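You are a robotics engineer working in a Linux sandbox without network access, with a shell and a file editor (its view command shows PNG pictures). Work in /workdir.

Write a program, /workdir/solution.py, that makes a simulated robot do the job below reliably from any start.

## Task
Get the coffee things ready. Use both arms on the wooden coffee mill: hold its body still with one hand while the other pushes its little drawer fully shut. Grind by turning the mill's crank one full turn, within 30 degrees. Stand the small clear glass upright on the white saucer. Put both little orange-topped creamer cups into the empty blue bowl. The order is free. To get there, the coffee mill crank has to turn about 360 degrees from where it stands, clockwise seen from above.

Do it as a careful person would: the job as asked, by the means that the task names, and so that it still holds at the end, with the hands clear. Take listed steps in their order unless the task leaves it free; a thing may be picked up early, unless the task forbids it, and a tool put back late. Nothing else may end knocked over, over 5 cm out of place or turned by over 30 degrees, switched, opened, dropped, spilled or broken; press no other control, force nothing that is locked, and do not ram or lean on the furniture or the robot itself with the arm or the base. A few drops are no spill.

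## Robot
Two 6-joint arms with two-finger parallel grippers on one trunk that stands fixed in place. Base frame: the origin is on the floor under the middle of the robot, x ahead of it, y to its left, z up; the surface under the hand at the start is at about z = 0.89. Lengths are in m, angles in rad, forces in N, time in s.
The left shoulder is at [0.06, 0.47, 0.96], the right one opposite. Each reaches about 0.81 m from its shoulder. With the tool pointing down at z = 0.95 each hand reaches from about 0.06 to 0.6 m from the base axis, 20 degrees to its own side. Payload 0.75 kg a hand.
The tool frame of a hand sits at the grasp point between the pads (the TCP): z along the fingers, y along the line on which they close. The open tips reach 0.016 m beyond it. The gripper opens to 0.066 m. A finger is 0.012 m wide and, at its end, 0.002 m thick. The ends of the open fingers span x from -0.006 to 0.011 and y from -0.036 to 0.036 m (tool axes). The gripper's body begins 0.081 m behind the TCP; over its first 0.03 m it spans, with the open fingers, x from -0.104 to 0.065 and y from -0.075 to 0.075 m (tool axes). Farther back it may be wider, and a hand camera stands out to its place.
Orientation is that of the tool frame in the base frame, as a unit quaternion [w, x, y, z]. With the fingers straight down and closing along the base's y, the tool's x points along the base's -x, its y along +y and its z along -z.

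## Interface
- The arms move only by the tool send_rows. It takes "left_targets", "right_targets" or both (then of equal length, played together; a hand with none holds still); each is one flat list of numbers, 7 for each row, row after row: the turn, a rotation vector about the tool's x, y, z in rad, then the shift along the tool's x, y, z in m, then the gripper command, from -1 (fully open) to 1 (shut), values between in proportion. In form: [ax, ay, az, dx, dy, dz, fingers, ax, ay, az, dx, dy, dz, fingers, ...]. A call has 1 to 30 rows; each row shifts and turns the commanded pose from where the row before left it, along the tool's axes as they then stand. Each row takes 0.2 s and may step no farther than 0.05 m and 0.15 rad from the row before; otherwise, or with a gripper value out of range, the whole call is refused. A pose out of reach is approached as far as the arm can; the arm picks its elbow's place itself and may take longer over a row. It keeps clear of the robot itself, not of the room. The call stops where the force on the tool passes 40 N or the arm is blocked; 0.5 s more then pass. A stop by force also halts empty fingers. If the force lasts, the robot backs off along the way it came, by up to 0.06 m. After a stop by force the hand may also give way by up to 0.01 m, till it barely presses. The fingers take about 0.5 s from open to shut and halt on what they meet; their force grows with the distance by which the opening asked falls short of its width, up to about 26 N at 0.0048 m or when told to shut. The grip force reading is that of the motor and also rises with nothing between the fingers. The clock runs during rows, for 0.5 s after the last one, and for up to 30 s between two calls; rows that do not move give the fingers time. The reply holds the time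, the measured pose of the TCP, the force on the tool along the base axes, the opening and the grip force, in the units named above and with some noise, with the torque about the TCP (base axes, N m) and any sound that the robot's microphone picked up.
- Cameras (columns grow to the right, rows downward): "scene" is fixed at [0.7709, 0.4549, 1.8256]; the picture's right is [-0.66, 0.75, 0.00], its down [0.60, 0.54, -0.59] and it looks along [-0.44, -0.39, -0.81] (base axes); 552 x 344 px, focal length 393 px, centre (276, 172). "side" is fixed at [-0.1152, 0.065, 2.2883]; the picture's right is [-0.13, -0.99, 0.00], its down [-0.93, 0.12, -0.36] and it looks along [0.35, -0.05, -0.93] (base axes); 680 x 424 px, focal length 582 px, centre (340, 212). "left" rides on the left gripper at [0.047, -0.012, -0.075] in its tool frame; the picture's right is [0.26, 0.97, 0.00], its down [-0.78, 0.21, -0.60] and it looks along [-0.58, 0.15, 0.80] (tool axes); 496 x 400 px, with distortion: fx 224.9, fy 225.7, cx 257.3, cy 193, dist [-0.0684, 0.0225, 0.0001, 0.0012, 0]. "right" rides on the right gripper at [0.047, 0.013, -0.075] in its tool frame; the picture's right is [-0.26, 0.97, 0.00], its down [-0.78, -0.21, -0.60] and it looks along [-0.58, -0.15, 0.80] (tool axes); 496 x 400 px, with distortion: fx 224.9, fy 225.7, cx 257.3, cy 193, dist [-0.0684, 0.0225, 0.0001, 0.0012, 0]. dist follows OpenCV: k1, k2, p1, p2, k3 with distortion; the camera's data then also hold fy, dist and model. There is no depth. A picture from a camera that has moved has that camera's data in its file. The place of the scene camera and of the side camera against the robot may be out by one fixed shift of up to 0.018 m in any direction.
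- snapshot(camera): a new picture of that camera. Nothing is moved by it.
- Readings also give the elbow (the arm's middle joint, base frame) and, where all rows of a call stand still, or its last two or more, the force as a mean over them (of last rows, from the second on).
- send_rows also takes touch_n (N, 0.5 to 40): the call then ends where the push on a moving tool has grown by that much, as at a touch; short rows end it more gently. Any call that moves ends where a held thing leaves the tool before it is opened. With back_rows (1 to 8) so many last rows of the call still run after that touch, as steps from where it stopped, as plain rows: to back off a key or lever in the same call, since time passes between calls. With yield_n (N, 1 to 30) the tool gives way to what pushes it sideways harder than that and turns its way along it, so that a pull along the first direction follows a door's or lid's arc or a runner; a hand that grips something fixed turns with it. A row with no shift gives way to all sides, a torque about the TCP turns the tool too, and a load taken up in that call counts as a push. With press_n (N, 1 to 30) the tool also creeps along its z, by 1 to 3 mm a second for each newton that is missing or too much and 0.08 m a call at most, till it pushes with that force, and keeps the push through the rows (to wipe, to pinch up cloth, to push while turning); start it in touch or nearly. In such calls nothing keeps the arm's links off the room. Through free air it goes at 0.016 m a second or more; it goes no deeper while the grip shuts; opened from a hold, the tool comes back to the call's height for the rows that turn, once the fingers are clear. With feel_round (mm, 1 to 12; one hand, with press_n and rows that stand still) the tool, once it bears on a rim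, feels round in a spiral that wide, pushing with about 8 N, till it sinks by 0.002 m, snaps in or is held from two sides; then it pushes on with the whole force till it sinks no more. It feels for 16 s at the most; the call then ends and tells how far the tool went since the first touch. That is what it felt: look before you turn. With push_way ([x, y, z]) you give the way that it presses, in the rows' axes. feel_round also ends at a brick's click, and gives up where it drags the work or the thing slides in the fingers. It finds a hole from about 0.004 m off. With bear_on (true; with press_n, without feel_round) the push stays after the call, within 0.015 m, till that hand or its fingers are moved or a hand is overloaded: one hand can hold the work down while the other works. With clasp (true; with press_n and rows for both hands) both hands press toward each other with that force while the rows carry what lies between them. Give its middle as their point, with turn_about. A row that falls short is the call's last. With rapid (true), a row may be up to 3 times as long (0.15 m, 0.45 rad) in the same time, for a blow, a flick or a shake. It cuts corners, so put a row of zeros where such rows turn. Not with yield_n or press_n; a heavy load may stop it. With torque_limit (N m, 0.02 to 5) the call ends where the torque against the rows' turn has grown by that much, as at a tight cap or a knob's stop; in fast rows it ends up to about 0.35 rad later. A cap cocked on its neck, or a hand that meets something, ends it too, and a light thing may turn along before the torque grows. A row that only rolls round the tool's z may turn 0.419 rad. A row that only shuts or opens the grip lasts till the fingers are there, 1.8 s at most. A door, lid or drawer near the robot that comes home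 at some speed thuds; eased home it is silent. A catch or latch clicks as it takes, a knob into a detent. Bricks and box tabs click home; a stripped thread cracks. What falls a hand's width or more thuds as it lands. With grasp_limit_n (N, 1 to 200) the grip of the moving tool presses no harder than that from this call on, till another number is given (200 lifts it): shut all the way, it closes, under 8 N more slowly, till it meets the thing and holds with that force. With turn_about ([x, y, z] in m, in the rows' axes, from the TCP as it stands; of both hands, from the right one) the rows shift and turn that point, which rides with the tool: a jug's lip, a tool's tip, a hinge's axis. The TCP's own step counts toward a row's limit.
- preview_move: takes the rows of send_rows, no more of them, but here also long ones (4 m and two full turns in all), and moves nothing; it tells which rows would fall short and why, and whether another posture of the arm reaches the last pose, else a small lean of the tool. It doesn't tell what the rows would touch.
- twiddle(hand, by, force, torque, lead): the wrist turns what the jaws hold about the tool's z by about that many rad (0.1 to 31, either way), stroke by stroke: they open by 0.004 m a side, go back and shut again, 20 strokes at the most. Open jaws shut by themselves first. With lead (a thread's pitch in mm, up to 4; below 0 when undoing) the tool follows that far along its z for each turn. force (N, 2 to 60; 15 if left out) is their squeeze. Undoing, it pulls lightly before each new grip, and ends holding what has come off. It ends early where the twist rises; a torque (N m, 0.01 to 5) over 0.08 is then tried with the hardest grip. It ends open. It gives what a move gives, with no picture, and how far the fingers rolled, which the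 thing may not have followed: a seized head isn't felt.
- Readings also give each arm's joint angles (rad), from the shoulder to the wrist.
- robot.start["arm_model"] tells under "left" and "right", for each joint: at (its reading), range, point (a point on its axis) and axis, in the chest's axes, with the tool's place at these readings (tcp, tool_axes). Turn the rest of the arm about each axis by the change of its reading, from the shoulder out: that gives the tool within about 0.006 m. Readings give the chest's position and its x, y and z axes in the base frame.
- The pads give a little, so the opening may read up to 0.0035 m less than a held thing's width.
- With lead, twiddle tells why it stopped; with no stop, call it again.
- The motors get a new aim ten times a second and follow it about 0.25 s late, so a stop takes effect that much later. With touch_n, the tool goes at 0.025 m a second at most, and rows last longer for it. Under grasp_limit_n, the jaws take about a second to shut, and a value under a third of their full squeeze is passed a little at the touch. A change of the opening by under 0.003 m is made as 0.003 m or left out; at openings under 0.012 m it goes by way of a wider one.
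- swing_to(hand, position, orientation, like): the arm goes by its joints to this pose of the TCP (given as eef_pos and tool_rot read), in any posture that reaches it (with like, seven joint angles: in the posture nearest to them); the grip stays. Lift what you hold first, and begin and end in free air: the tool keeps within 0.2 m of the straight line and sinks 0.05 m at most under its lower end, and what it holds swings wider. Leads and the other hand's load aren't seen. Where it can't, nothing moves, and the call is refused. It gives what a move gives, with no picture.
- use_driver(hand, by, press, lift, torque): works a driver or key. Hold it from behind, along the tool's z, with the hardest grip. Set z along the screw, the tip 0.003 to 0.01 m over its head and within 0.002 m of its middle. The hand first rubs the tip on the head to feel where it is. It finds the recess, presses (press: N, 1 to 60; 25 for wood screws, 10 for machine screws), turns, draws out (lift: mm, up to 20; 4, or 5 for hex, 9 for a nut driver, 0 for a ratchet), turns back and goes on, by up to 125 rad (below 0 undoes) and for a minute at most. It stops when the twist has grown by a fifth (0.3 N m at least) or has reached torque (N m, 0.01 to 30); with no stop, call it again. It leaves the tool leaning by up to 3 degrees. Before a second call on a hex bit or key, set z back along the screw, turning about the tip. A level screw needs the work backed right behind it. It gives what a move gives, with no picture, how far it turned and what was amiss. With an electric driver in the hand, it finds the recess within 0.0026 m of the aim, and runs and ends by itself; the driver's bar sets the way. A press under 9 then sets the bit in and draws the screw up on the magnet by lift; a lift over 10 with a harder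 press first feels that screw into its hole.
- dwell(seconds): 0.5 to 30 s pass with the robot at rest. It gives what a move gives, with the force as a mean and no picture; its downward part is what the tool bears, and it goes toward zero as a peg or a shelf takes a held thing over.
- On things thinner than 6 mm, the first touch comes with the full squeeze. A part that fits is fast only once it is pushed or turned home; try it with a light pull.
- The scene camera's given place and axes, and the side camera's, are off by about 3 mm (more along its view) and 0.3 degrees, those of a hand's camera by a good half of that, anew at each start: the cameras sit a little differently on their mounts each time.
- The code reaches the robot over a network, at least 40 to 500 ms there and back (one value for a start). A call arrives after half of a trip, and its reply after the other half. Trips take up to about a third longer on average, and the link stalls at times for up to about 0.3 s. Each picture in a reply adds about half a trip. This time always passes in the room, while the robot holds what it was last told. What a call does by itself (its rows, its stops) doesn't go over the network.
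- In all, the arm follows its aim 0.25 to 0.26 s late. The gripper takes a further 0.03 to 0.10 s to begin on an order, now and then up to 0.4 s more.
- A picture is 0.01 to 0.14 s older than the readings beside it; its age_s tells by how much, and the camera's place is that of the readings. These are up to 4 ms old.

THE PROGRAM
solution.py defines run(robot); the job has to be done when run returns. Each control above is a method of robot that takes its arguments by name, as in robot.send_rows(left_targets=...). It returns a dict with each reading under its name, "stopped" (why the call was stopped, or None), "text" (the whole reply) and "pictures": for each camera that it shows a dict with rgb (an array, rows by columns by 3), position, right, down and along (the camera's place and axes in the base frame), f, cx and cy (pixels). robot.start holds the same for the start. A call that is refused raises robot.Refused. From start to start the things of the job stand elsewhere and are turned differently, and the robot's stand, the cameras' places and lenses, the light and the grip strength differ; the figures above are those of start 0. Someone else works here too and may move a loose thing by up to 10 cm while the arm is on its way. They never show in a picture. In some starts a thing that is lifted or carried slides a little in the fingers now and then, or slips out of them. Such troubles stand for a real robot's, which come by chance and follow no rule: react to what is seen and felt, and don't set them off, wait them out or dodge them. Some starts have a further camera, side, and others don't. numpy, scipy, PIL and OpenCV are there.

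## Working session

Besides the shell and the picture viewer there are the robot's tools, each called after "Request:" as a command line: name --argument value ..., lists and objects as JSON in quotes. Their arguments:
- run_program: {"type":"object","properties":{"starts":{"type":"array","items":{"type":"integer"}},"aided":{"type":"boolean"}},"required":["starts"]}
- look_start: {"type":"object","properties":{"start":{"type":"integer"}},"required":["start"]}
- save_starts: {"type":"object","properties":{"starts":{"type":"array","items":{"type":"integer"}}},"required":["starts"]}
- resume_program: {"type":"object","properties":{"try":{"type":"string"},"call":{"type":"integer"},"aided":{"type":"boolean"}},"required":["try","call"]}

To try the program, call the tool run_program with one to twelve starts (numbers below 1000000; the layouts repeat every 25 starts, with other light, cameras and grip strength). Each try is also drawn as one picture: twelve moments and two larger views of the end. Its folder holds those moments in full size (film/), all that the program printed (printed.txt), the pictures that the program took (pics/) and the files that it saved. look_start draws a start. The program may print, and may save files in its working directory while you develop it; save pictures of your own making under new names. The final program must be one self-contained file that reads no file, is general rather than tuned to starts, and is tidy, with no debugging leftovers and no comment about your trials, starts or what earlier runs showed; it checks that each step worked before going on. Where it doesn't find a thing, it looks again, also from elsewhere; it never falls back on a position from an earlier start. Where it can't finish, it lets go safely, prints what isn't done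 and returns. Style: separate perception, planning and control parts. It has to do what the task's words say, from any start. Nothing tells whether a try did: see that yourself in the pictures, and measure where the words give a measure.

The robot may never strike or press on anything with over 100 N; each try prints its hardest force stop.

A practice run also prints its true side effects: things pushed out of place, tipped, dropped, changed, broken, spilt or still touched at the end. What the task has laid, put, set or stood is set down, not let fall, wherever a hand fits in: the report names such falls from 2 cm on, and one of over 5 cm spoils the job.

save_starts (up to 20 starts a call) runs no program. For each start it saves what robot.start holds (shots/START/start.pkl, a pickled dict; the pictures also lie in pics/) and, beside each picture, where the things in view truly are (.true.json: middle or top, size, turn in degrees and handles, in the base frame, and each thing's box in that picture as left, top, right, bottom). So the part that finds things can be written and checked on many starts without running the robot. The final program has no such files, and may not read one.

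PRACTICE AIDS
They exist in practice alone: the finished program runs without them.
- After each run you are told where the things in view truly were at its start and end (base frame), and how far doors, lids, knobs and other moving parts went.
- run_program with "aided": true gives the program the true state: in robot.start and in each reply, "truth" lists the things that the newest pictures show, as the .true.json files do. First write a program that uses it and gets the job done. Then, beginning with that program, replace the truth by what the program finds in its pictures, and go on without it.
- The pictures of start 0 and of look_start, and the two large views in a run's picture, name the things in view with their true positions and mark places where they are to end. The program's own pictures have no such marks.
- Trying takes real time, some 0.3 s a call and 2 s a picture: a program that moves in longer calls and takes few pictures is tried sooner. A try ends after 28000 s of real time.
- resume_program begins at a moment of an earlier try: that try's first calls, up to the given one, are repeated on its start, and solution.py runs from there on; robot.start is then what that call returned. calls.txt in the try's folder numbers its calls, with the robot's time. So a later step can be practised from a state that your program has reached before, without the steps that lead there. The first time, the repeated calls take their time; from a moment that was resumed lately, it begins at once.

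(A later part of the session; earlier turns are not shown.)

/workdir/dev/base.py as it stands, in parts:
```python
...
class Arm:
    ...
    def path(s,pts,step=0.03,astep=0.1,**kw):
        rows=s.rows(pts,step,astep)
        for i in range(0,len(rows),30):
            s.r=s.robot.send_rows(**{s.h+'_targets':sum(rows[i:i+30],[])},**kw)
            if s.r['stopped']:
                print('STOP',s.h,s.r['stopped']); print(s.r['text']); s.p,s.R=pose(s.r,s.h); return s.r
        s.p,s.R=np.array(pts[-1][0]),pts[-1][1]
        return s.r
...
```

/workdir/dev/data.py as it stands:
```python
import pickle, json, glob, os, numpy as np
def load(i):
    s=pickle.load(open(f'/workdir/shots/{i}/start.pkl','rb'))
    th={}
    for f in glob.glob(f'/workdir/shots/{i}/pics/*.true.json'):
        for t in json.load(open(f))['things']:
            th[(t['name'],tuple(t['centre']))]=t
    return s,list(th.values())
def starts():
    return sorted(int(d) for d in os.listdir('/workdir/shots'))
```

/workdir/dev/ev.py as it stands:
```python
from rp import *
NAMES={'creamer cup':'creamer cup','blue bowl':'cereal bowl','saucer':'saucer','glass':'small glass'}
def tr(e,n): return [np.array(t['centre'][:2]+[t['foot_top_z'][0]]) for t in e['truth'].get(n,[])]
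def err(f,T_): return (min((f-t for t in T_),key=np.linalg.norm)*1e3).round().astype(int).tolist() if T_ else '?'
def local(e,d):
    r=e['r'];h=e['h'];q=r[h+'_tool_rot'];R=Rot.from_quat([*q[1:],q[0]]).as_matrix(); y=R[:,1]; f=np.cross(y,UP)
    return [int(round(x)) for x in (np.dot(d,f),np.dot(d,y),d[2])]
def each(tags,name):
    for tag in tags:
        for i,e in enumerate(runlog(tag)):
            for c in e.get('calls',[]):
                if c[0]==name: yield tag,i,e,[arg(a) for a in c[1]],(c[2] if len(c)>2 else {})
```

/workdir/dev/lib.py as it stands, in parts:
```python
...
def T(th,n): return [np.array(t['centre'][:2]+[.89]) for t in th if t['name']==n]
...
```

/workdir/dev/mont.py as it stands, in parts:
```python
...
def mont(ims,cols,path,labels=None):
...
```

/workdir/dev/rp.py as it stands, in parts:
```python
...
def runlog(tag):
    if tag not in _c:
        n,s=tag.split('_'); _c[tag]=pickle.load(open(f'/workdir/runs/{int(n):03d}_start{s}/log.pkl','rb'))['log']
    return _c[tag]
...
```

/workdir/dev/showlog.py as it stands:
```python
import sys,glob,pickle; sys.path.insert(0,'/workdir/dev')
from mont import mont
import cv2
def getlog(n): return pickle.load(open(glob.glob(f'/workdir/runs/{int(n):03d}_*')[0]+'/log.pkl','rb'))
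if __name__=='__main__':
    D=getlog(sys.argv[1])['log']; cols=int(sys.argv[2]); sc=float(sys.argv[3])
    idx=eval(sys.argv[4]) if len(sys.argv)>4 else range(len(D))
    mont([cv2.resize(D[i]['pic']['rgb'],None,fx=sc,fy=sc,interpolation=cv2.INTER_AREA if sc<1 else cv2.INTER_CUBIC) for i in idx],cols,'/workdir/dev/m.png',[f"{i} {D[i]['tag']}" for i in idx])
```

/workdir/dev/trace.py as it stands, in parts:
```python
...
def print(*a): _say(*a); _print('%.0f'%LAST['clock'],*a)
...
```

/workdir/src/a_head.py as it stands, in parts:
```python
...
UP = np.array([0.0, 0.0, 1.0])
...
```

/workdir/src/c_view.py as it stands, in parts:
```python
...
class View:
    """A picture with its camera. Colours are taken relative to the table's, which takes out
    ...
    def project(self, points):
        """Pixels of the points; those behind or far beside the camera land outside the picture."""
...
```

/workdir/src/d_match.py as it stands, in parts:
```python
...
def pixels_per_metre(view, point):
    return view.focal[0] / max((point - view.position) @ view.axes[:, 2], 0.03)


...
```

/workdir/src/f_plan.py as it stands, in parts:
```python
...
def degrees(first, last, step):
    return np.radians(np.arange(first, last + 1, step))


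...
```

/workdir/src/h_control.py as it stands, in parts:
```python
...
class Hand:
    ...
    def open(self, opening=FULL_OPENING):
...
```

Request:
run_program --starts '[7,11,23,1,2,5,10,13]' --aided true

```text
start 7: the program ran to its end; ended at 679 s after 360 calls; force stops 0; side effects: cream jug tipped; spilled 313 ml or g; cream jug was pushed out of place; something was spilt; picture: runs/018_start7/film.png
truly, at the start (base frame, m): hand coffee mill middle [0.402, -0.1, 0.981], turned -150.0 degrees; coffee mill drawer middle [0.368, -0.041, 0.924], slid to 0.06 (shut 0.0, open 0.08); coffee mill crank middle [0.352, -0.129, 1.103], turned to -0.0 degrees (shut 0.0, open 360.0); small glass middle [0.33, -0.38, 0.935], turned 171.0 degrees; saucer middle [0.502, -0.3, 0.902], turned -90.0 degrees; creamer cup middle [0.332, 0.246, 0.911], turned 109.0 degrees; cereal bowl middle [0.628, -0.015, 0.92], turned 15.0 degrees; creamer cup middle [0.288, 0.104, 0.911], turned 8.0 degrees; basting brush middle [0.565, -0.586, 0.897], turned 90.0 degrees; coffee mill hopper middle [0.402, -0.1, 1.011], turned 90.0 degrees; cream jug middle [0.646, -0.35, 0.955], turned -90.0 degrees
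truly, at the end (base frame, m): hand coffee mill middle [0.405, -0.101, 0.981], turned -150.0 degrees; coffee mill drawer middle [0.401, -0.094, 0.924], slid to -0.0 (shut 0.0, open 0.08); coffee mill crank middle [0.362, -0.139, 1.103], turned to 347.7 degrees (shut 0.0, open 360.0); small glass middle [0.497, -0.299, 0.94], turned -153.0 degrees; saucer middle [0.502, -0.3, 0.902], turned -90.0 degrees; creamer cup middle [0.63, -0.022, 0.917], turned 134.0 degrees; cereal bowl middle [0.627, -0.015, 0.92], turned 13.0 degrees; creamer cup middle [0.621, -0.014, 0.959], turned 53.0 degrees; basting brush middle [0.565, -0.586, 0.897], turned 90.0 degrees; coffee mill hopper middle [0.405, -0.101, 1.011], turned 90.0 degrees; cream jug middle [0.662, -0.627, 0.938], turned 2.0 degrees
truly, parts that move: coffee mill drawer slides from 0 (shut) to 80 (open) mm: 60 at the start, -0 to 60 on the way, -0 at the end; coffee mill crank turns from 0 (shut) to 360 (open) degrees: -0 at the start, -0 to 347.7 on the way, 347.7 at the end; thermometer button slides from 0 (shut) to 4 (open) mm: -0 at the start, -0 to -0 on the way, -0 at the end; kitchen scale tare button slides from 0 (shut) to 2 (open) mm: -0 at the start, -0 to -0 on the way, -0 at the end; citrus press ram slides from 0 (shut) to 60 (open) mm: 0 at the start, 0 to 0 on the way, 0 at the end; butter churn crank turns from 0 (shut) to 360 (open) degrees: -0 at the start, -0 to -0 on the way, -0 at the end; churn paddle turns from 0 (shut) to 360 (open) degrees: -0 at the start, -0 to -0 on the way, -0 at the end
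100    !! stopped 46 stopped in row 3 (left hand): the held thing left the tool; the commanded pose is now the measured one
116 Setback: a creamer cup has not stayed in the bowl
174 Setback: the creamer cup is not to be seen
237 Setback: the creamer cup is not to be seen
299 Setback: the creamer cup is not to be seen
357 Setback: the creamer cup is not to be seen
412 Setback: the creamer cup is not to be seen
412 Not done: the creamer cups are not in the bowl

start 11: the program ran to its end; ended at 538 s after 377 calls; force stops 0; side effects: none; picture: runs/018_start11/film.png
truly, at the start (base frame, m): hand coffee mill middle [0.549, -0.05, 0.981], turned -150.0 degrees; coffee mill drawer middle [0.515, 0.009, 0.924], slid to 0.06 (shut 0.0, open 0.08); coffee mill crank middle [0.499, -0.079, 1.103], turned to -0.0 degrees (shut 0.0, open 360.0); small glass middle [0.427, -0.251, 0.935], turned 56.0 degrees; saucer middle [0.626, -0.267, 0.902], turned 174.0 degrees; creamer cup middle [0.647, 0.324, 0.911], turned -63.0 degrees; cereal bowl middle [0.738, 0.152, 0.92], turned -178.0 degrees; creamer cup middle [0.405, 0.307, 0.911], turned -29.0 degrees; basting brush middle [0.565, -0.536, 0.897], turned 90.0 degrees; oil dish middle [0.565, -0.71, 0.908], turned 90.0 degrees
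truly, at the end (base frame, m): hand coffee mill middle [0.554, -0.057, 0.981], turned -148.0 degrees; coffee mill drawer middle [0.55, -0.05, 0.924], slid to 0.0 (shut 0.0, open 0.08); coffee mill crank middle [0.514, -0.098, 1.103], turned to 346.8 degrees (shut 0.0, open 360.0); small glass middle [0.623, -0.267, 0.94], turned 61.0 degrees; saucer middle [0.626, -0.267, 0.902], turned 174.0 degrees; creamer cup middle [0.74, 0.151, 0.917], turned -121.0 degrees; cereal bowl middle [0.738, 0.152, 0.92], turned -178.0 degrees; creamer cup middle [0.735, 0.157, 0.959], turned -75.0 degrees; basting brush middle [0.565, -0.536, 0.897], turned 90.0 degrees; oil dish middle [0.565, -0.71, 0.908], turned 90.0 degrees
truly, parts that move: coffee mill drawer slides from 0 (shut) to 80 (open) mm: 60 at the start, -0 to 60 on the way, 0 at the end; coffee mill crank turns from 0 (shut) to 360 (open) degrees: -0 at the start, -1.2 to 346.8 on the way, 346.8 at the end; thermometer button slides from 0 (shut) to 4 (open) mm: -0 at the start, -0 to -0 on the way, -0 at the end; kitchen scale tare button slides from 0 (shut) to 2 (open) mm: -0 at the start, -0 to -0 on the way, -0 at the end; citrus press ram slides from 0 (shut) to 60 (open) mm: 0 at the start, 0 to 0 on the way, 0 at the end; butter churn crank turns from 0 (shut) to 360 (open) degrees: -0 at the start, -0 to -0 on the way, -0 at the end; churn paddle turns from 0 (shut) to 360 (open) degrees: -0 at the start, -0 to -0 on the way, -0 at the end; butter churn lid turns from 0 (shut) to 100 (open) degrees: -0 at the start, -0 to -0 on the way, -0 at the end
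15 Setback: the creamer cup is no longer in front of the hand
71    !! stopped 49 stopped in row 3 (left hand): the held thing left the tool; the commanded pose is now the measured one
78 Setback: a creamer cup has not stayed in the bowl
127 Setback: the creamer cup is not to be seen
178 Setback: the creamer cup is not to be seen
226 Setback: the creamer cup is not to be seen
274 Setback: the creamer cup is not to be seen
274 Not done: the creamer cups are not in the bowl

start 23: the program ran to its end; ended at 563 s after 377 calls; force stops 2, the hardest at 40 N; side effects: none; picture: runs/018_start23/film.png
truly, at the start (base frame, m): hand coffee mill middle [0.508, -0.05, 0.981], turned -150.0 degrees; coffee mill drawer middle [0.474, 0.009, 0.924], slid to 0.06 (shut 0.0, open 0.08); coffee mill crank middle [0.458, -0.079, 1.103], turned to -0.0 degrees (shut 0.0, open 360.0); small glass middle [0.495, -0.306, 0.935], turned 90.0 degrees; saucer middle [0.608, -0.25, 0.902], turned -90.0 degrees; creamer cup middle [0.447, 0.304, 0.911], turned 57.0 degrees; cereal bowl middle [0.746, 0.2, 0.92], turned 12.0 degrees; creamer cup middle [0.459, 0.121, 0.911], turned -172.0 degrees
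truly, at the end (base frame, m): hand coffee mill middle [0.507, -0.071, 0.981], turned -149.0 degrees; coffee mill drawer middle [0.503, -0.064, 0.924], slid to 0.0 (shut 0.0, open 0.08); coffee mill crank middle [0.464, -0.109, 1.103], turned to 349.8 degrees (shut 0.0, open 360.0); small glass middle [0.654, -0.301, 0.94], turned 87.0 degrees; saucer middle [0.651, -0.307, 0.902], turned -88.0 degrees; creamer cup middle [0.759, 0.194, 0.917], turned 49.0 degrees; cereal bowl middle [0.746, 0.201, 0.92], turned 15.0 degrees; creamer cup middle [0.72, 0.223, 0.947], turned -169.0 degrees
truly, parts that move: coffee mill drawer slides from 0 (shut) to 80 (open) mm: 60 at the start, -0 to 60 on the way, 0 at the end; coffee mill crank turns from 0 (shut) to 360 (open) degrees: -0 at the start, -0 to 349.8 on the way, 349.8 at the end; thermometer button slides from 0 (shut) to 4 (open) mm: -0 at the start, -0 to -0 on the way, -0 at the end; kitchen scale tare button slides from 0 (shut) to 2 (open) mm: -0 at the start, -0 to -0 on the way, -0 at the end; citrus press ram slides from 0 (shut) to 60 (open) mm: 0 at the start, 0 to 0 on the way, 0 at the end; churn paddle turns from 0 (shut) to 360 (open) degrees: -0 at the start, -0 to -0 on the way, -0 at the end; butter churn crank turns from 0 (shut) to 360 (open) degrees: -0 at the start, -0 to -0 on the way, -0 at the end; butter churn lid turns from 0 (shut) to 100 (open) degrees: -0 at the start, -0 to -0 on the way, -0 at the end
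68 Setback: a creamer cup has not stayed in the bowl
130 Setback: the creamer cup is not to be seen
185 Setback: the creamer cup is not to be seen
225 Setback: neither hand has the reach and the room
240    !! stopped 151 stopped in row 15 (right hand): the force on the tool passed its limit at 40 N (the readings are from after the stop); the commanded pose is now the measured one
240 Setback: the right hand was stopped: stopped in row 15 (right hand): the force on the tool passed its limit at 40 N (the readings are from after the stop); the commanded pose is now the measured one
296 Setback: the creamer cup is not to be seen
296 Not done: the creamer cups are not in the bowl
348    !! stopped 229 stopped in row 1 (left hand): the force on the tool passed its limit at 40 N (the readings are from after the stop); the commanded pose is now the measured one
353 Setback: the left hand was stopped: stopped in row 1 (left hand): the force on the tool passed its limit at 40 N (the readings are from after the stop); the commanded pose is now the measured one

start 1: the program ran to its end; ended at 336 s after 204 calls; force stops 0; side effects: none; picture: runs/018_start1/film.png
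truly, at the start (base frame, m): hand coffee mill middle [0.45, -0.105, 0.981], turned -150.0 degrees; coffee mill drawer middle [0.416, -0.046, 0.924], slid to 0.06 (shut 0.0, open 0.08); coffee mill crank middle [0.4, -0.134, 1.103], turned to -0.0 degrees (shut 0.0, open 360.0); small glass middle [0.318, -0.31, 0.935], turned -58.0 degrees; saucer middle [0.516, -0.325, 0.902], turned -93.0 degrees; creamer cup middle [0.349, 0.271, 0.911], turned -141.0 degrees; cereal bowl middle [0.566, 0.15, 0.92], turned 144.0 degrees; creamer cup middle [0.289, 0.098, 0.911], turned -152.0 degrees; basting brush middle [0.565, -0.536, 0.897], turned 90.0 degrees; coffee mill hopper middle [0.45, -0.105, 1.011], turned 90.0 degrees; oil dish middle [0.565, -0.71, 0.908], turned 90.0 degrees
truly, at the end (base frame, m): hand coffee mill middle [0.451, -0.105, 0.981], turned -150.0 degrees; coffee mill drawer middle [0.446, -0.096, 0.924], slid to 0.0017 (shut 0.0, open 0.08); coffee mill crank middle [0.41, -0.145, 1.103], turned to 345.4 degrees (shut 0.0, open 360.0); small glass middle [0.509, -0.327, 0.94], turned -41.0 degrees; saucer middle [0.516, -0.325, 0.902], turned -93.0 degrees; creamer cup middle [0.545, 0.166, 0.927], turned -136.0 degrees; cereal bowl middle [0.566, 0.15, 0.92], turned 144.0 degrees; creamer cup middle [0.58, 0.14, 0.919], turned -136.0 degrees; basting brush middle [0.565, -0.536, 0.897], turned 90.0 degrees; coffee mill hopper middle [0.451, -0.105, 1.011], turned 90.0 degrees; oil dish middle [0.565, -0.71, 0.908], turned 90.0 degrees
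truly, parts that move: coffee mill drawer slides from 0 (shut) to 80 (open) mm: 60 at the start, 1.7 to 60 on the way, 1.7 at the end; coffee mill crank turns from 0 (shut) to 360 (open) degrees: -0 at the start, -0.8 to 345.4 on the way, 345.4 at the end; thermometer button slides from 0 (shut) to 4 (open) mm: -0 at the start, -0 to -0 on the way, -0 at the end; kitchen scale tare button slides from 0 (shut) to 2 (open) mm: -0 at the start, -0 to -0 on the way, -0 at the end

start 2: the program ran to its end; ended at 346 s after 228 calls; force stops 1, the hardest at 40 N; side effects: none; picture: runs/018_start2/film.png
truly, at the start (base frame, m): hand coffee mill middle [0.45, -0.019, 0.981], turned -150.0 degrees; coffee mill drawer middle [0.416, 0.04, 0.924], slid to 0.06 (shut 0.0, open 0.08); coffee mill crank middle [0.4, -0.048, 1.103], turned to -0.0 degrees (shut 0.0, open 360.0); small glass middle [0.309, -0.189, 0.935], turned 151.0 degrees; saucer middle [0.527, -0.291, 0.902], turned -179.0 degrees; creamer cup middle [0.546, 0.356, 0.911], turned -108.0 degrees; cereal bowl middle [0.571, 0.199, 0.92], turned -26.0 degrees; creamer cup middle [0.327, 0.189, 0.911], turned 16.0 degrees; basting brush middle [0.565, -0.536, 0.897], turned 90.0 degrees; oil dish middle [0.565, -0.71, 0.908], turned 90.0 degrees
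truly, at the end (base frame, m): hand coffee mill middle [0.462, -0.03, 0.981], turned -150.0 degrees; coffee mill drawer middle [0.458, -0.023, 0.924], slid to 0.0 (shut 0.0, open 0.08); coffee mill crank middle [0.419, -0.068, 1.103], turned to 348.5 degrees (shut 0.0, open 360.0); small glass middle [0.524, -0.291, 0.94], turned 126.0 degrees; saucer middle [0.527, -0.291, 0.902], turned -179.0 degrees; creamer cup middle [0.585, 0.191, 0.919], turned -125.0 degrees; cereal bowl middle [0.57, 0.199, 0.92], turned -29.0 degrees; creamer cup middle [0.545, 0.212, 0.927], turned 38.0 degrees; basting brush middle [0.565, -0.536, 0.897], turned 90.0 degrees; oil dish middle [0.565, -0.71, 0.908], turned 90.0 degrees
truly, parts that move: coffee mill drawer slides from 0 (shut) to 80 (open) mm: 60 at the start, -0 to 60 on the way, 0 at the end; coffee mill crank turns from 0 (shut) to 360 (open) degrees: -0 at the start, -0 to 348.5 on the way, 348.5 at the end; thermometer button slides from 0 (shut) to 4 (open) mm: -0 at the start, -0 to -0 on the way, -0 at the end; kitchen scale tare button slides from 0 (shut) to 2 (open) mm: -0 at the start, -0 to -0 on the way, -0 at the end
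129    !! stopped 93 stopped in row 1 (left hand): the force on the tool passed its limit at 40 N (the readings are from after the stop); the commanded pose is now the measured one
134 Setback: the left hand was stopped: stopped in row 1 (left hand): the force on the tool passed its limit at 40 N (the readings are from after the stop); the commanded pose is now the measured one

start 5: the program ran to its end; ended at 363 s after 234 calls; force stops 1, the hardest at 40 N; side effects: none; picture: runs/018_start5/film.png
truly, at the start (base frame, m): hand coffee mill middle [0.45, -0.032, 0.981], turned -150.0 degrees; coffee mill drawer middle [0.416, 0.027, 0.924], slid to 0.06 (shut 0.0, open 0.08); coffee mill crank middle [0.4, -0.061, 1.103], turned to -0.0 degrees (shut 0.0, open 360.0); small glass middle [0.452, -0.4, 0.935], turned -28.0 degrees; saucer middle [0.55, -0.232, 0.902], turned -90.0 degrees; creamer cup middle [0.408, 0.315, 0.911], turned -46.0 degrees; cereal bowl middle [0.609, 0.257, 0.92], turned 163.0 degrees; creamer cup middle [0.271, 0.252, 0.911], turned -6.0 degrees; basting brush middle [0.565, -0.436, 0.897], turned 90.0 degrees; oil dish middle [0.565, -0.61, 0.908], turned 90.0 degrees
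truly, at the end (base frame, m): hand coffee mill middle [0.454, -0.04, 0.981], turned -153.0 degrees; coffee mill drawer middle [0.45, -0.033, 0.924], slid to 0.0 (shut 0.0, open 0.08); coffee mill crank middle [0.406, -0.071, 1.103], turned to 354.2 degrees (shut 0.0, open 360.0); small glass middle [0.551, -0.234, 0.94], turned -13.0 degrees; saucer middle [0.55, -0.232, 0.902], turned -90.0 degrees; creamer cup middle [0.628, 0.251, 0.92], turned -44.0 degrees; cereal bowl middle [0.609, 0.257, 0.92], turned 163.0 degrees; creamer cup middle [0.587, 0.265, 0.925], turned 22.0 degrees; basting brush middle [0.565, -0.436, 0.897], turned 90.0 degrees; oil dish middle [0.565, -0.61, 0.908], turned 90.0 degrees
truly, parts that move: coffee mill drawer slides from 0 (shut) to 80 (open) mm: 60 at the start, -0 to 60 on the way, 0 at the end; coffee mill crank turns from 0 (shut) to 360 (open) degrees: -0 at the start, -0 to 354.2 on the way, 354.2 at the end; thermometer button slides from 0 (shut) to 4 (open) mm: -0 at the start, -0 to -0 on the way, -0 at the end; kitchen scale tare button slides from 0 (shut) to 2 (open) mm: -0 at the start, -0 to -0 on the way, -0 at the end; cupcake drawer slides from 0 (shut) to 359 (open) mm: 0 at the start, 0 to 0 on the way, 0 at the end; churn paddle turns from 0 (shut) to 360 (open) degrees: -0 at the start, -0 to -0 on the way, -0 at the end
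96 Setback: the coffee mill is no longer in front of the hand
148    !! stopped 100 stopped in row 1 (left hand): the force on the tool passed its limit at 40 N (the readings are from after the stop); the commanded pose is now the measured one
153 Setback: the left hand was stopped: stopped in row 1 (left hand): the force on the tool passed its limit at 40 N (the readings are from after the stop); the commanded pose is now the measured one

start 10: the program ran to its end; ended at 346 s after 236 calls; force stops 0; side effects: none; picture: runs/018_start10/film.png
truly, at the start (base frame, m): hand coffee mill middle [0.45, 0.002, 0.981], turned -150.0 degrees; coffee mill drawer middle [0.416, 0.061, 0.924], slid to 0.06 (shut 0.0, open 0.08); coffee mill crank middle [0.4, -0.027, 1.103], turned to -0.0 degrees (shut 0.0, open 360.0); small glass middle [0.354, -0.34, 0.935], turned 132.0 degrees; saucer middle [0.512, -0.207, 0.902], turned -16.0 degrees; creamer cup middle [0.542, 0.373, 0.911], turned -132.0 degrees; cereal bowl middle [0.694, 0.235, 0.92], turned -12.0 degrees; creamer cup middle [0.376, 0.302, 0.911], turned 132.0 degrees; basting brush middle [0.565, -0.436, 0.897], turned 90.0 degrees; oil dish middle [0.565, -0.61, 0.908], turned 90.0 degrees
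truly, at the end (base frame, m): hand coffee mill middle [0.45, 0.003, 0.981], turned -150.0 degrees; coffee mill drawer middle [0.446, 0.01, 0.924], slid to 0.0001 (shut 0.0, open 0.08); coffee mill crank middle [0.404, -0.03, 1.103], turned to 355.1 degrees (shut 0.0, open 360.0); small glass middle [0.512, -0.209, 0.94], turned 142.0 degrees; saucer middle [0.512, -0.207, 0.902], turned -16.0 degrees; creamer cup middle [0.712, 0.231, 0.919], turned 179.0 degrees; cereal bowl middle [0.694, 0.235, 0.92], turned -12.0 degrees; creamer cup middle [0.671, 0.244, 0.925], turned 91.0 degrees; basting brush middle [0.565, -0.436, 0.897], turned 90.0 degrees; oil dish middle [0.565, -0.61, 0.908], turned 90.0 degrees
truly, parts that move: coffee mill drawer slides from 0 (shut) to 80 (open) mm: 60 at the start, -0 to 60 on the way, 0.1 at the end; coffee mill crank turns from 0 (shut) to 360 (open) degrees: -0 at the start, -0.1 to 355.1 on the way, 355.1 at the end; thermometer button slides from 0 (shut) to 4 (open) mm: -0 at the start, -0 to -0 on the way, -0 at the end; kitchen scale tare button slides from 0 (shut) to 2 (open) mm: -0 at the start, -0 to -0 on the way, -0 at the end
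18 Setback: the creamer cup is no longer in front of the hand
88 Setback: a creamer cup has not stayed in the bowl

start 13: the program ran to its end; ended at 400 s after 219 calls; force stops 1, the hardest at 40 N; side effects: none; picture: runs/018_start13/film.png
truly, at the start (base frame, m): hand coffee mill middle [0.45, -0.089, 0.981], turned -150.0 degrees; coffee mill drawer middle [0.416, -0.03, 0.924], slid to 0.06 (shut 0.0, open 0.08); coffee mill crank middle [0.4, -0.118, 1.103], turned to -0.0 degrees (shut 0.0, open 360.0); small glass middle [0.285, -0.358, 0.935], turned 56.0 degrees; saucer middle [0.498, -0.296, 0.902], turned 5.0 degrees; creamer cup middle [0.389, 0.182, 0.911], turned 11.0 degrees; cereal bowl middle [0.57, 0.144, 0.92], turned 101.0 degrees; creamer cup middle [0.296, 0.169, 0.911], turned 97.0 degrees; basting brush middle [0.565, -0.486, 0.897], turned 90.0 degrees; oil dish middle [0.565, -0.66, 0.908], turned 90.0 degrees; coffee mill hopper middle [0.45, -0.089, 1.011], turned 90.0 degrees
truly, at the end (base frame, m): hand coffee mill middle [0.457, -0.095, 0.981], turned -150.0 degrees; coffee mill drawer middle [0.453, -0.088, 0.924], slid to 0.0 (shut 0.0, open 0.08); coffee mill crank middle [0.406, -0.121, 1.103], turned to 362.7 degrees (shut 0.0, open 360.0); small glass middle [0.5, -0.3, 0.94], turned 93.0 degrees; saucer middle [0.498, -0.296, 0.902], turned 5.0 degrees; creamer cup middle [0.585, 0.133, 0.92], turned 2.0 degrees; cereal bowl middle [0.57, 0.144, 0.92], turned 100.0 degrees; creamer cup middle [0.547, 0.159, 0.926], turned 115.0 degrees; basting brush middle [0.565, -0.486, 0.897], turned 90.0 degrees; oil dish middle [0.565, -0.66, 0.908], turned 90.0 degrees; coffee mill hopper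 middle [0.457, -0.094, 1.011], turned 92.0 degrees
truly, parts that move: coffee mill drawer slides from 0 (shut) to 80 (open) mm: 60 at the start, -0 to 60 on the way, 0 at the end; coffee mill crank turns from 0 (shut) to 360 (open) degrees: -0 at the start, -0.1 to 362.7 on the way, 362.7 at the end; thermometer button slides from 0 (shut) to 4 (open) mm: -0 at the start, -0 to -0 on the way, -0 at the end; kitchen scale tare button slides from 0 (shut) to 2 (open) mm: -0 at the start, -0 to -0 on the way, -0 at the end
152    !! stopped 90 stopped in row 1 (left hand): the force on the tool passed its limit at 40 N (the readings are from after the stop); the commanded pose is now the measured one
158 Setback: the left hand was stopped: stopped in row 1 (left hand): the force on the tool passed its limit at 40 N (the readings are from after the stop); the commanded pose is now the measured one
```

```bash
cd /workdir; cut -c1-150 runs/018_start7/trace.txt | awk 'NR<=75'
```

```text
  11 #2 blue bowl [[3, 2, -2]]
  11 #2 inbowl 0
  20 #3 creamer cup [[0, 1, -4]]
  24 #4 creamer cup [[-6, -3, -5]]
  26 #5 creamer cup [[-5, -3, -4]]
  36 #5 shut left 0.0473 tilt 44 z 33
  42 #6 blue bowl [[-2, -5, -9]]
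  60 #7 blue bowl [[1, -2, -1]]
  60 #7 inbowl 0
  70 #8 creamer cup [[3, 2, -5]]
  77 #9 creamer cup [[-6, 0, -7]]
  79 #10 creamer cup [[-5, 0, -5]]
  88 #10 shut left 0.0469 tilt 44 z 28
  95 #11 blue bowl [[-1, -5, -9]]
 100 #11    !! stopped 46 stopped in row 3 (left hand): the held thing left the tool; the commanded pose is now the measured one
 116 #12 blue bowl [[3, 0, -2]]
 116 #12 inbowl 0
 116 #12 Setback: a creamer cup has not stayed in the bowl
 126 #15 blue bowl [[3, 1, -1]]
 126 #15 inbowl 0
 130 #16 creamer cup []
 132 #17 creamer cup []
 140 #20 creamer cup []
 144 #21 creamer cup []
 161 #24 creamer cup []
 174 #26 Setback: the creamer cup is not to be seen
 182 #29 blue bowl [[3, 1, -2]]
 182 #29 inbowl 0
 186 #30 creamer cup []
 190 #31 creamer cup []
 198 #34 creamer cup []
 200 #35 creamer cup []
 218 #38 creamer cup []
 237 #41 creamer cup []
 237 #41 Setback: the creamer cup is not to be seen
 247 #44 blue bowl [[3, 1, -1]]
 247 #44 inbowl 0
 251 #45 creamer cup []
 254 #46 creamer cup [[217, -517, 10]]
 256 #47 creamer cup []
 265 #50 creamer cup []
 268 #51 creamer cup []
 285 #54 creamer cup []
 299 #56 Setback: the creamer cup is not to be seen
 309 #59 blue bowl [[4, 0, -1]]
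 309 #59 inbowl 0
 312 #60 creamer cup []
 315 #61 creamer cup []
 323 #64 creamer cup []
 326 #65 creamer cup []
 343 #68 creamer cup []
 357 #70 Setback: the creamer cup is not to be seen
 364 #73 blue bowl [[3, 1, -2]]
 364 #73 inbowl 0
 368 #74 creamer cup []
 370 #75 creamer cup []
 379 #78 creamer cup []
 382 #79 creamer cup []
 399 #82 creamer cup []
 412 #84 Setback: the creamer cup is not to be seen
 412 #84 Not done: the creamer cups are not in the bowl
 418 #87 glass [[1, 3, 4]]
 422 #88 mill ([2, 12, 3], 'yaw 123 dr 59.8/60.0')
 426 #89 mill ([0, 11, 5], 'yaw 122 dr 59.8/60.0')
 428 #90 crank 357/-0
 434 #91 mill ([-1, 6, 0], 'yaw 121 dr 59.8/60.0')
 448 #91 press True 8 lag 4
 450 #91 shut right 0.0118 tilt 51 z 110
 456 #92 mill ([-6, -6, -9], 'yaw 117 dr 59.8/60.0')
 471 #92 press True 8 lag 4
 487 #93 mill ([-3, 15, 4], 'yaw 123 dr -0.5/0.0')
 490 #94 mill ([-1, 8, 1], 'yaw 121 dr -0.5/0.0')
 493 #95 crank 359/1
 498 #96 knob ([0, 2, 3], 'cr 360/1')
 506 #96 shut right 0.0239 tilt 30 z 235
```

View /workdir/runs/018_start7/film.png

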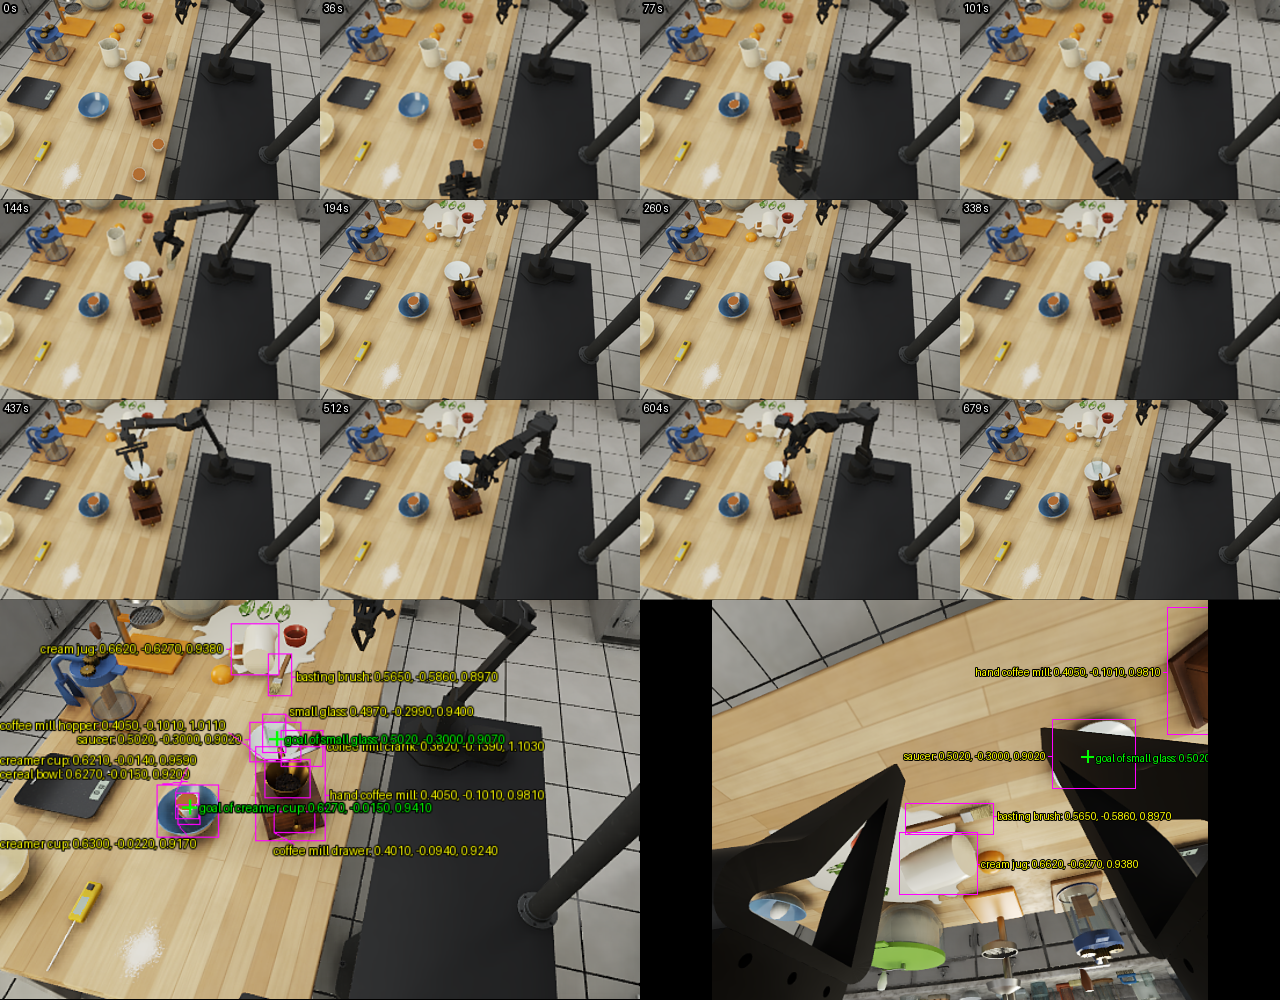

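```bash
cd /workdir/dev; cat lib.py | head -50; python - <<'E'
from lib import *
import collections
names=collections.Counter()
for i in range(25):
    s,th=load(i)
    for t in th: names[t['name']]+=1
    j=[t for t in th if 'jug' in t['name']]
    sa=T(th,'saucer')[0]; m=T(th,'hand coffee mill')[0]
    print(i,'saucer',sa[:2],'mill',m[:2],'jug',[(t['centre'],t.get('size')) for t in j], [t['centre'][1] for t in th if 'brush' in t['name']])
print(names)
E
python rp.py 3 0.85 18_7:7,12 18_11:6,7,12,13
```

```text
import sys,glob,time,pickle; sys.path.insert(0,'/workdir/dev')
for _f in sorted(glob.glob('/workdir/src/*.py')): exec(compile(open(_f).read(),_f,'exec'))
from data import load,starts
from showlog import getlog,mont
np.set_printoptions(precision=4,suppress=True,linewidth=160)
def T(th,n): return [np.array(t['centre'][:2]+[.89]) for t in th if t['name']==n]
def overlay(view,items,sc=2,gamma=.7,crop=None):
    im=cv2.resize((255*np.clip((view.rgb-4)/255.,0,1)**gamma).astype(np.uint8),None,fx=sc,fy=sc,interpolation=cv2.INTER_CUBIC); allp=[]
    for model,place,skew,col in items:
        piv=view.position if view.tcp is None else view.tcp
        for o in model:
            parts=[(p-piv)@turn(skew)+piv for p in outline_corners(o,place)]
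            px,_=outline_pixels(view,np.vstack(parts),trace(view,parts,3)); allp.append(px)
            for u in px: cv2.circle(im,tuple(np.round(np.clip((u+.5)*sc-.5,-1e4,1e4)*16).astype(int).tolist()),11,col,-1,cv2.LINE_AA,4)
    if crop:
        c=np.clip(np.vstack(allp).mean(0)*sc,0,np.array(im.shape[1::-1])).astype(int); im=np.pad(im,((crop,crop),(crop,crop),(0,0)))[c[1]+crop//2:c[1]+crop//2+crop,c[0]+crop//2:c[0]+crop//2+crop]
    return im
from scipy.spatial.transform import Rotation as Rot
def hv(e):
    r=e['r'];h=e['h'];q=r[h+'_tool_rot'];R=Rot.from_quat([*q[1:],q[0]]).as_matrix();p=np.array(r[h+'_eef_pos'])
    return View(e['pic'],p,[f@R.T+p for f in finger_parts(r[h+'_gripper_width'])])
0 saucer [ 0.502 -0.236] mill [ 0.45  -0.005] jug [] [-0.586]
1 saucer [ 0.516 -0.325] mill [ 0.45  -0.105] jug [] [-0.536]
2 saucer [ 0.527 -0.291] mill [ 0.45  -0.019] jug [] [-0.536]
3 saucer [ 0.56  -0.215] mill [0.556 0.05 ] jug [] [-0.436]
4 saucer [ 0.519 -0.232] mill [ 0.45  -0.038] jug [] [-0.486]
5 saucer [ 0.55  -0.232] mill [ 0.45  -0.032] jug [] [-0.436]
6 saucer [ 0.564 -0.186] mill [0.5   0.037] jug [] [-0.386]
7 saucer [ 0.502 -0.3  ] mill [ 0.402 -0.1  ] jug [([0.646, -0.35, 0.955], [0.1, 0.149, 0.13])] [-0.586]
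8 saucer [ 0.55 -0.17] mill [0.45 0.03] jug [] [-0.586]
9 saucer [ 0.64  -0.386] mill [ 0.582 -0.1  ] jug [] [-0.586]
10 saucer [ 0.512 -0.207] mill [0.45  0.002] jug [] [-0.436]
11 saucer [ 0.626 -0.267] mill [ 0.549 -0.05 ] jug [] [-0.536]
12 saucer [ 0.55  -0.178] mill [0.45  0.022] jug [] [-0.636]
13 saucer [ 0.498 -0.296] mill [ 0.45  -0.089] jug [] [-0.486]
14 saucer [ 0.556 -0.283] mill [0.49 0.  ] jug [] [-0.486]
15 saucer [ 0.55 -0.16] mill [0.5   0.059] jug [] [-0.586]
16 saucer [ 0.469 -0.274] mill [ 0.412 -0.05 ] jug [] [-0.536]
17 saucer [ 0.52 -0.3 ] mill [ 0.45  -0.012] jug [] [-0.536]
18 saucer [ 0.568 -0.271] mill [ 0.5   -0.052] jug [] []
19 saucer [ 0.6   -0.182] mill [0.5   0.018] jug [] [-0.536]
20 saucer [ 0.522 -0.155] mill [0.45  0.026] jug [] [-0.636]
21 saucer [ 0.566 -0.232] mill [ 0.5   -0.027] jug [] [-0.586]
22 saucer [ 0.599 -0.157] mill [0.532 0.05 ] jug [] [-0.436]
23 saucer [ 0.608 -0.25 ] mill [ 0.508 -0.05 ] jug [] []
24 saucer [ 0.483 -0.2  ] mill [0.45  0.006] jug [] [-0.536]
Counter({'creamer cup': 50, 'hand coffee mill': 25, 'coffee mill drawer': 25, 'coffee mill crank': 25, 'small glass': 25, 'saucer': 25, 'cereal bowl': 25, 'basting brush': 23, 'oil dish': 14, 'coffee mill hopper': 4, 'cream jug': 1})
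18_7 7 [('locate', True), ('locate_in_bowl', False)] [('0.92 1.00', [0.3, 3.5, 0.2], [6.0, 7.0, -1.0]), ('0.64 1.00', [0.4, -0.9, 0.0], [2.0, 8.0, -5.0])]
18_7 12 [('locate', True), ('locate_in_bowl', False)] [('0.80 0.92', [0.4, 3.6, 0.1], [-8.0, 1.0, -2.0])]
18_11 6 [('locate', True)] [('1.00 1.00', [1.1, 2.1, -0.3], [-6.0, 2.0, 0.0])]
18_11 7 [('locate', True)] [('1.00 1.00', [1.9, 2.3, -0.0], [2.0, 5.0, -1.0])]
18_11 12 [('locate', True)] [('1.00 1.00', [2.8, 1.0, 0.1], [-2.0, 4.0, -3.0])]
18_11 13 [('locate', True)] [('1.00 1.00', [2.6, 1.1, -0.1], [-2.0, -2.0, -1.0])]
```

```bash
cd /workdir; for s in 11 23 10; do echo == $s; grep -v "stopped" runs/018_start$s/trace.txt | cut -c1-110 | awk 'NR<=26'; done
```

```text
== 11
   8 #2 blue bowl [[3, 2, 1]]
   8 #2 inbowl 0
   9 #3 creamer cup [[2, 1, 1]]
  13 #4 creamer cup []
  15 #4 Setback: the creamer cup is no longer in front of the hand
  17 #5 blue bowl [[-1, -2, 1]]
  17 #5 inbowl 0
  19 #6 creamer cup [[0, -1, 0]]
  23 #7 creamer cup [[0, -4, -1]]
  25 #8 creamer cup [[0, -4, -1]]
  32 #8 shut left 0.0461 tilt 45 z 35
  38 #9 blue bowl [[-2, -1, 5]]
  47 #10 blue bowl [[-1, -2, 2]]
  47 #10 inbowl 0
  50 #11 creamer cup [[1, -2, 0]]
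  54 #12 creamer cup [[-4, -6, -3]]
  55 #13 creamer cup [[-3, -6, -4]]
  61 #13 shut left 0.0461 tilt 45 z 29
  66 #14 blue bowl [[-2, 0, 5]]
  78 #15 blue bowl [[-2, -2, 2]]
  78 #15 inbowl 0
  78 #15 Setback: a creamer cup has not stayed in the bowl
  85 #18 blue bowl [[5, 5, 0]]
  85 #18 inbowl 0
  92 #19 creamer cup []
  93 #20 creamer cup []
== 23
   8 #2 blue bowl [[5, 8, -8]]
   8 #2 inbowl 0
  10 #3 creamer cup [[-3, -1, -5]]
  14 #4 creamer cup [[7, -2, 6]]
  15 #5 creamer cup [[7, 1, 7]]
  22 #5 shut left 0.0473 tilt 45 z 41
  27 #6 blue bowl [[12, 23, -13]]
  37 #7 blue bowl [[4, 8, -9]]
  37 #7 inbowl 1
  39 #8 creamer cup [[-3, 6, -5]]
  45 #9 creamer cup [[5, 9, -4]]
  47 #10 creamer cup [[6, 10, -3]]
  53 #10 shut left 0.0472 tilt 37 z 31
  59 #11 blue bowl [[7, 10, -5]]
  68 #12 blue bowl [[4, 8, -9]]
  68 #12 inbowl 1
  68 #12 Setback: a creamer cup has not stayed in the bowl
  76 #15 blue bowl [[5, 11, -11]]
  76 #15 inbowl 1
  82 #16 creamer cup []
  89 #19 creamer cup []
 102 #22 creamer cup []
 108 #23 creamer cup [[231, -506, 3]]
 110 #24 creamer cup []
 112 #25 creamer cup []
 130 #28 creamer cup []
== 10
   7 #2 blue bowl [[2, 5, -4]]
   7 #2 inbowl 0
   9 #3 creamer cup [[-1, 4, -2]]
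  15 #4 creamer cup []
  18 #4 Setback: the creamer cup is no longer in front of the hand
  20 #5 blue bowl [[1, 3, -2]]
  20 #5 inbowl 0
  22 #6 creamer cup [[0, 0, 1]]
  23 #7 creamer cup [[0, 3, -1]]
  29 #8 creamer cup [[-1, 0, 1]]
  30 #9 creamer cup [[-1, -1, 1]]
  38 #9 shut left 0.047 tilt 30 z 38
  44 #10 blue bowl [[0, 0, -1]]
  54 #11 blue bowl [[0, 3, -2]]
  54 #11 inbowl 1
  56 #12 creamer cup [[0, 3, -2]]
  64 #13 creamer cup [[0, 0, 0]]
  66 #14 creamer cup [[-1, -1, 0]]
  72 #14 shut left 0.046 tilt 30 z 32
  78 #15 blue bowl [[1, 1, -1]]
  88 #16 blue bowl [[0, 3, -2]]
  88 #16 inbowl 1
  88 #16 Setback: a creamer cup has not stayed in the bowl
  94 #19 blue bowl [[3, 4, -5]]
  94 #19 inbowl 2
  99 #20 glass [[-1, -1, 1]]
```

```bash
cd /workdir/dev; cat > inb.py <<'E'
from ev import *
# crops of the in-bowl looks: inb.py cols tag:i,j ...
ims=[];labs=[]
for spec in sys.argv[2:]:
    tag,idx=spec.split(':')
    for i in eval('['+idx+']'):
        e=runlog(tag)[i]; v=hv(e); b=tr(e,'cereal bowl')[0]
        c=v.project(b+.04*UP).round().astype(int); im=np.pad(e['pic']['rgb'],((100,100),(100,100),(0,0)))[c[1]+100-70:c[1]+100+70,c[0]+100-80:c[0]+100+80]
        ims.append(cv2.resize(im,None,fx=2,fy=2,interpolation=cv2.INTER_CUBIC)[::-1,::-1].copy()); d=b+.04*UP-v.position
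        labs.append(f'{tag} {i} sl{np.degrees(np.arccos(-d[2]/np.linalg.norm(d))):.0f} d{np.linalg.norm(d):.2f}')
mont(ims,int(sys.argv[1]),'/workdir/dev/m.png',labs)
E
python inb.py 4 18_7:7,12 18_11:10,15 18_23:7,12 18_10:11,16,19 18_1:11 18_5:11 18_13:11
```

```text
(no output)
```

View /workdir/dev/m.png

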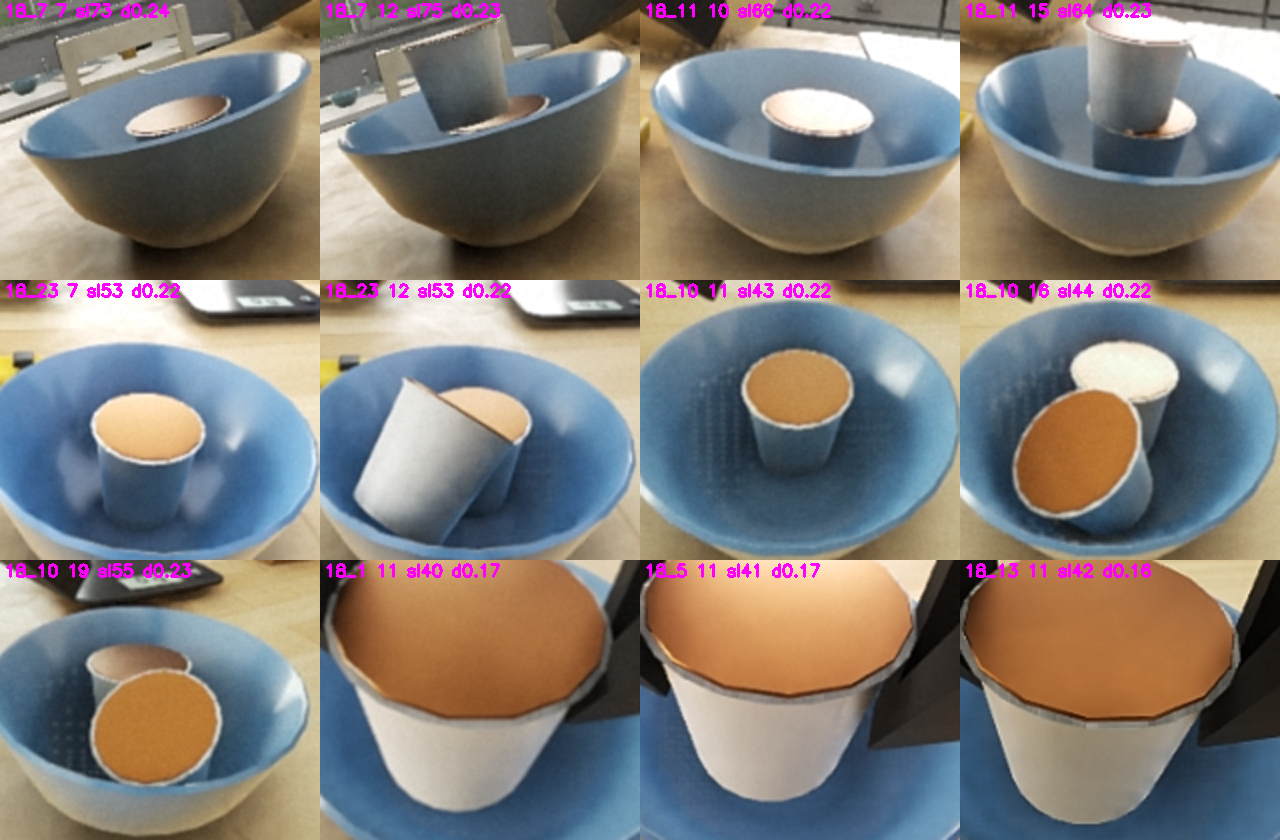

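```bash
cd /workdir/dev; ls ../runs/018_start7/film ../runs/018_start7/pics | head -30; cat > inb2.py <<'E'
from ev import *
import os,re
ims=[];labs=[]
for d in sorted(glob.glob('/workdir/runs/01[678]_*')):
    L=pickle.load(open(d+'/log.pkl','rb')); st=L['start']; pic=dict(st['pictures']['scene'])
    b=[np.array(t['centre']) for t in st['truth'] if t['name']=='cereal bowl'][0]
    fs=sorted(f for f in os.listdir(d+'/film'))
    im=cv2.imread(d+'/film/'+fs[-1])[:,:,::-1]
    v=View(pic); sc=im.shape[1]/pic['rgb'].shape[1]; c=(v.project(b)*sc).round().astype(int); r=int(40*sc)
    cr=np.pad(im,((100,100),(100,100),(0,0)))[c[1]+100-r:c[1]+100+r,c[0]+100-r:c[0]+100+r]
    dd=b-v.position
    ims.append(cv2.resize(cr,(240,240),interpolation=cv2.INTER_CUBIC)); labs.append(d[-11:].replace('start','')+' sl%.0f'%np.degrees(np.arccos(-dd[2]/np.linalg.norm(dd))))
print(fs,im.shape)
mont(ims,6,'/workdir/dev/m.png',labs)
E
python inb2.py; python - <<'E'
import sys; sys.path.insert(0,'/workdir/dev')
from lib import *
for i in range(0,60,3):
    s,th=load(i); b=T(th,'cereal bowl')[0]; o=[]
    for n in ('scene','side'):
        if n in s['pictures']:
            v=View(s['pictures'][n]); d=b-v.position; o.append('%s sl%.0f px%.0f %s'%(n,np.degrees(np.arccos(-d[2]/np.linalg.norm(d))),pixels_per_metre(v,b)*.049,v.project(b).round()))
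    print(i,o)
E
```

```text
../runs/018_start7/film:
00_0s.png
01_36s.png
02_77s.png
03_101s.png
04_144s.png
05_194s.png
06_260s.png
07_338s.png
08_437s.png
09_512s.png
10_604s.png
11_679s.png

../runs/018_start7/pics:
000_left.json
000_left.png
000_right.json
000_right.png
000_scene.json
000_scene.png
000_side.json
000_side.png
001_scene.json
001_scene.png
002_side.json
002_side.png
005_right.json
005_right.png
009_left.json
['00_0s.png', '01_36s.png', '02_77s.png', '03_101s.png', '04_144s.png', '05_194s.png', '06_260s.png', '07_338s.png', '08_437s.png', '09_512s.png', '10_604s.png', '11_679s.png'] (400, 640, 3)
0 ['scene sl16 px21 [260. 317.]', 'side sl28 px18 [235. 160.]']
3 ['scene sl40 px25 [145. 304.]', 'side sl10 px21 [324. 371.]']
6 ['scene sl37 px25 [235. 320.]', 'side sl20 px24 [212. 132.]']
9 ['scene sl31 px19 [180. 249.]', 'side sl23 px23 [230. 147.]']
12 ['scene sl22 px25 [191. 317.]', 'side sl18 px18 [255. 175.]']
15 ['scene sl16 px17 [261. 312.]', 'side sl16 px19 [212. 225.]']
18 ['scene sl26 px18 [294. 292.]', 'side sl6 px22 [389. 342.]']
21 ['scene sl25 px18 [284. 284.]', 'side sl5 px24 [349. 358.]']
24 ['scene sl33 px18 [196. 274.]', 'side sl8 px25 [279. 369.]']
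27 ['scene sl18 px19 [276. 278.]', 'side sl24 px23 [271. 137.]']
30 ['scene sl22 px21 [305. 303.]', 'side sl19 px15 [270. 174.]']
33 ['scene sl21 px23 [220. 311.]', 'side sl30 px22 [194. 115.]']
36 ['scene sl32 px21 [174. 281.]', 'side sl11 px19 [379. 309.]']
39 ['scene sl14 px21 [280. 315.]', 'side sl16 px17 [239. 214.]']
42 ['scene sl29 px19 [169. 246.]', 'side sl24 px21 [305.  84.]']
45 ['scene sl43 px21 [145. 234.]', 'side sl6 px26 [296. 371.]']
48 ['scene sl30 px18 [174. 252.]', 'side sl19 px22 [195. 165.]']
51 ['scene sl17 px23 [285. 315.]', 'side sl21 px19 [229. 207.]']
54 ['scene sl39 px25 [276. 312.]', 'side sl5 px27 [304. 376.]']
57 ['scene sl36 px24 [170. 313.]', 'side sl27 px19 [250. 159.]']
```

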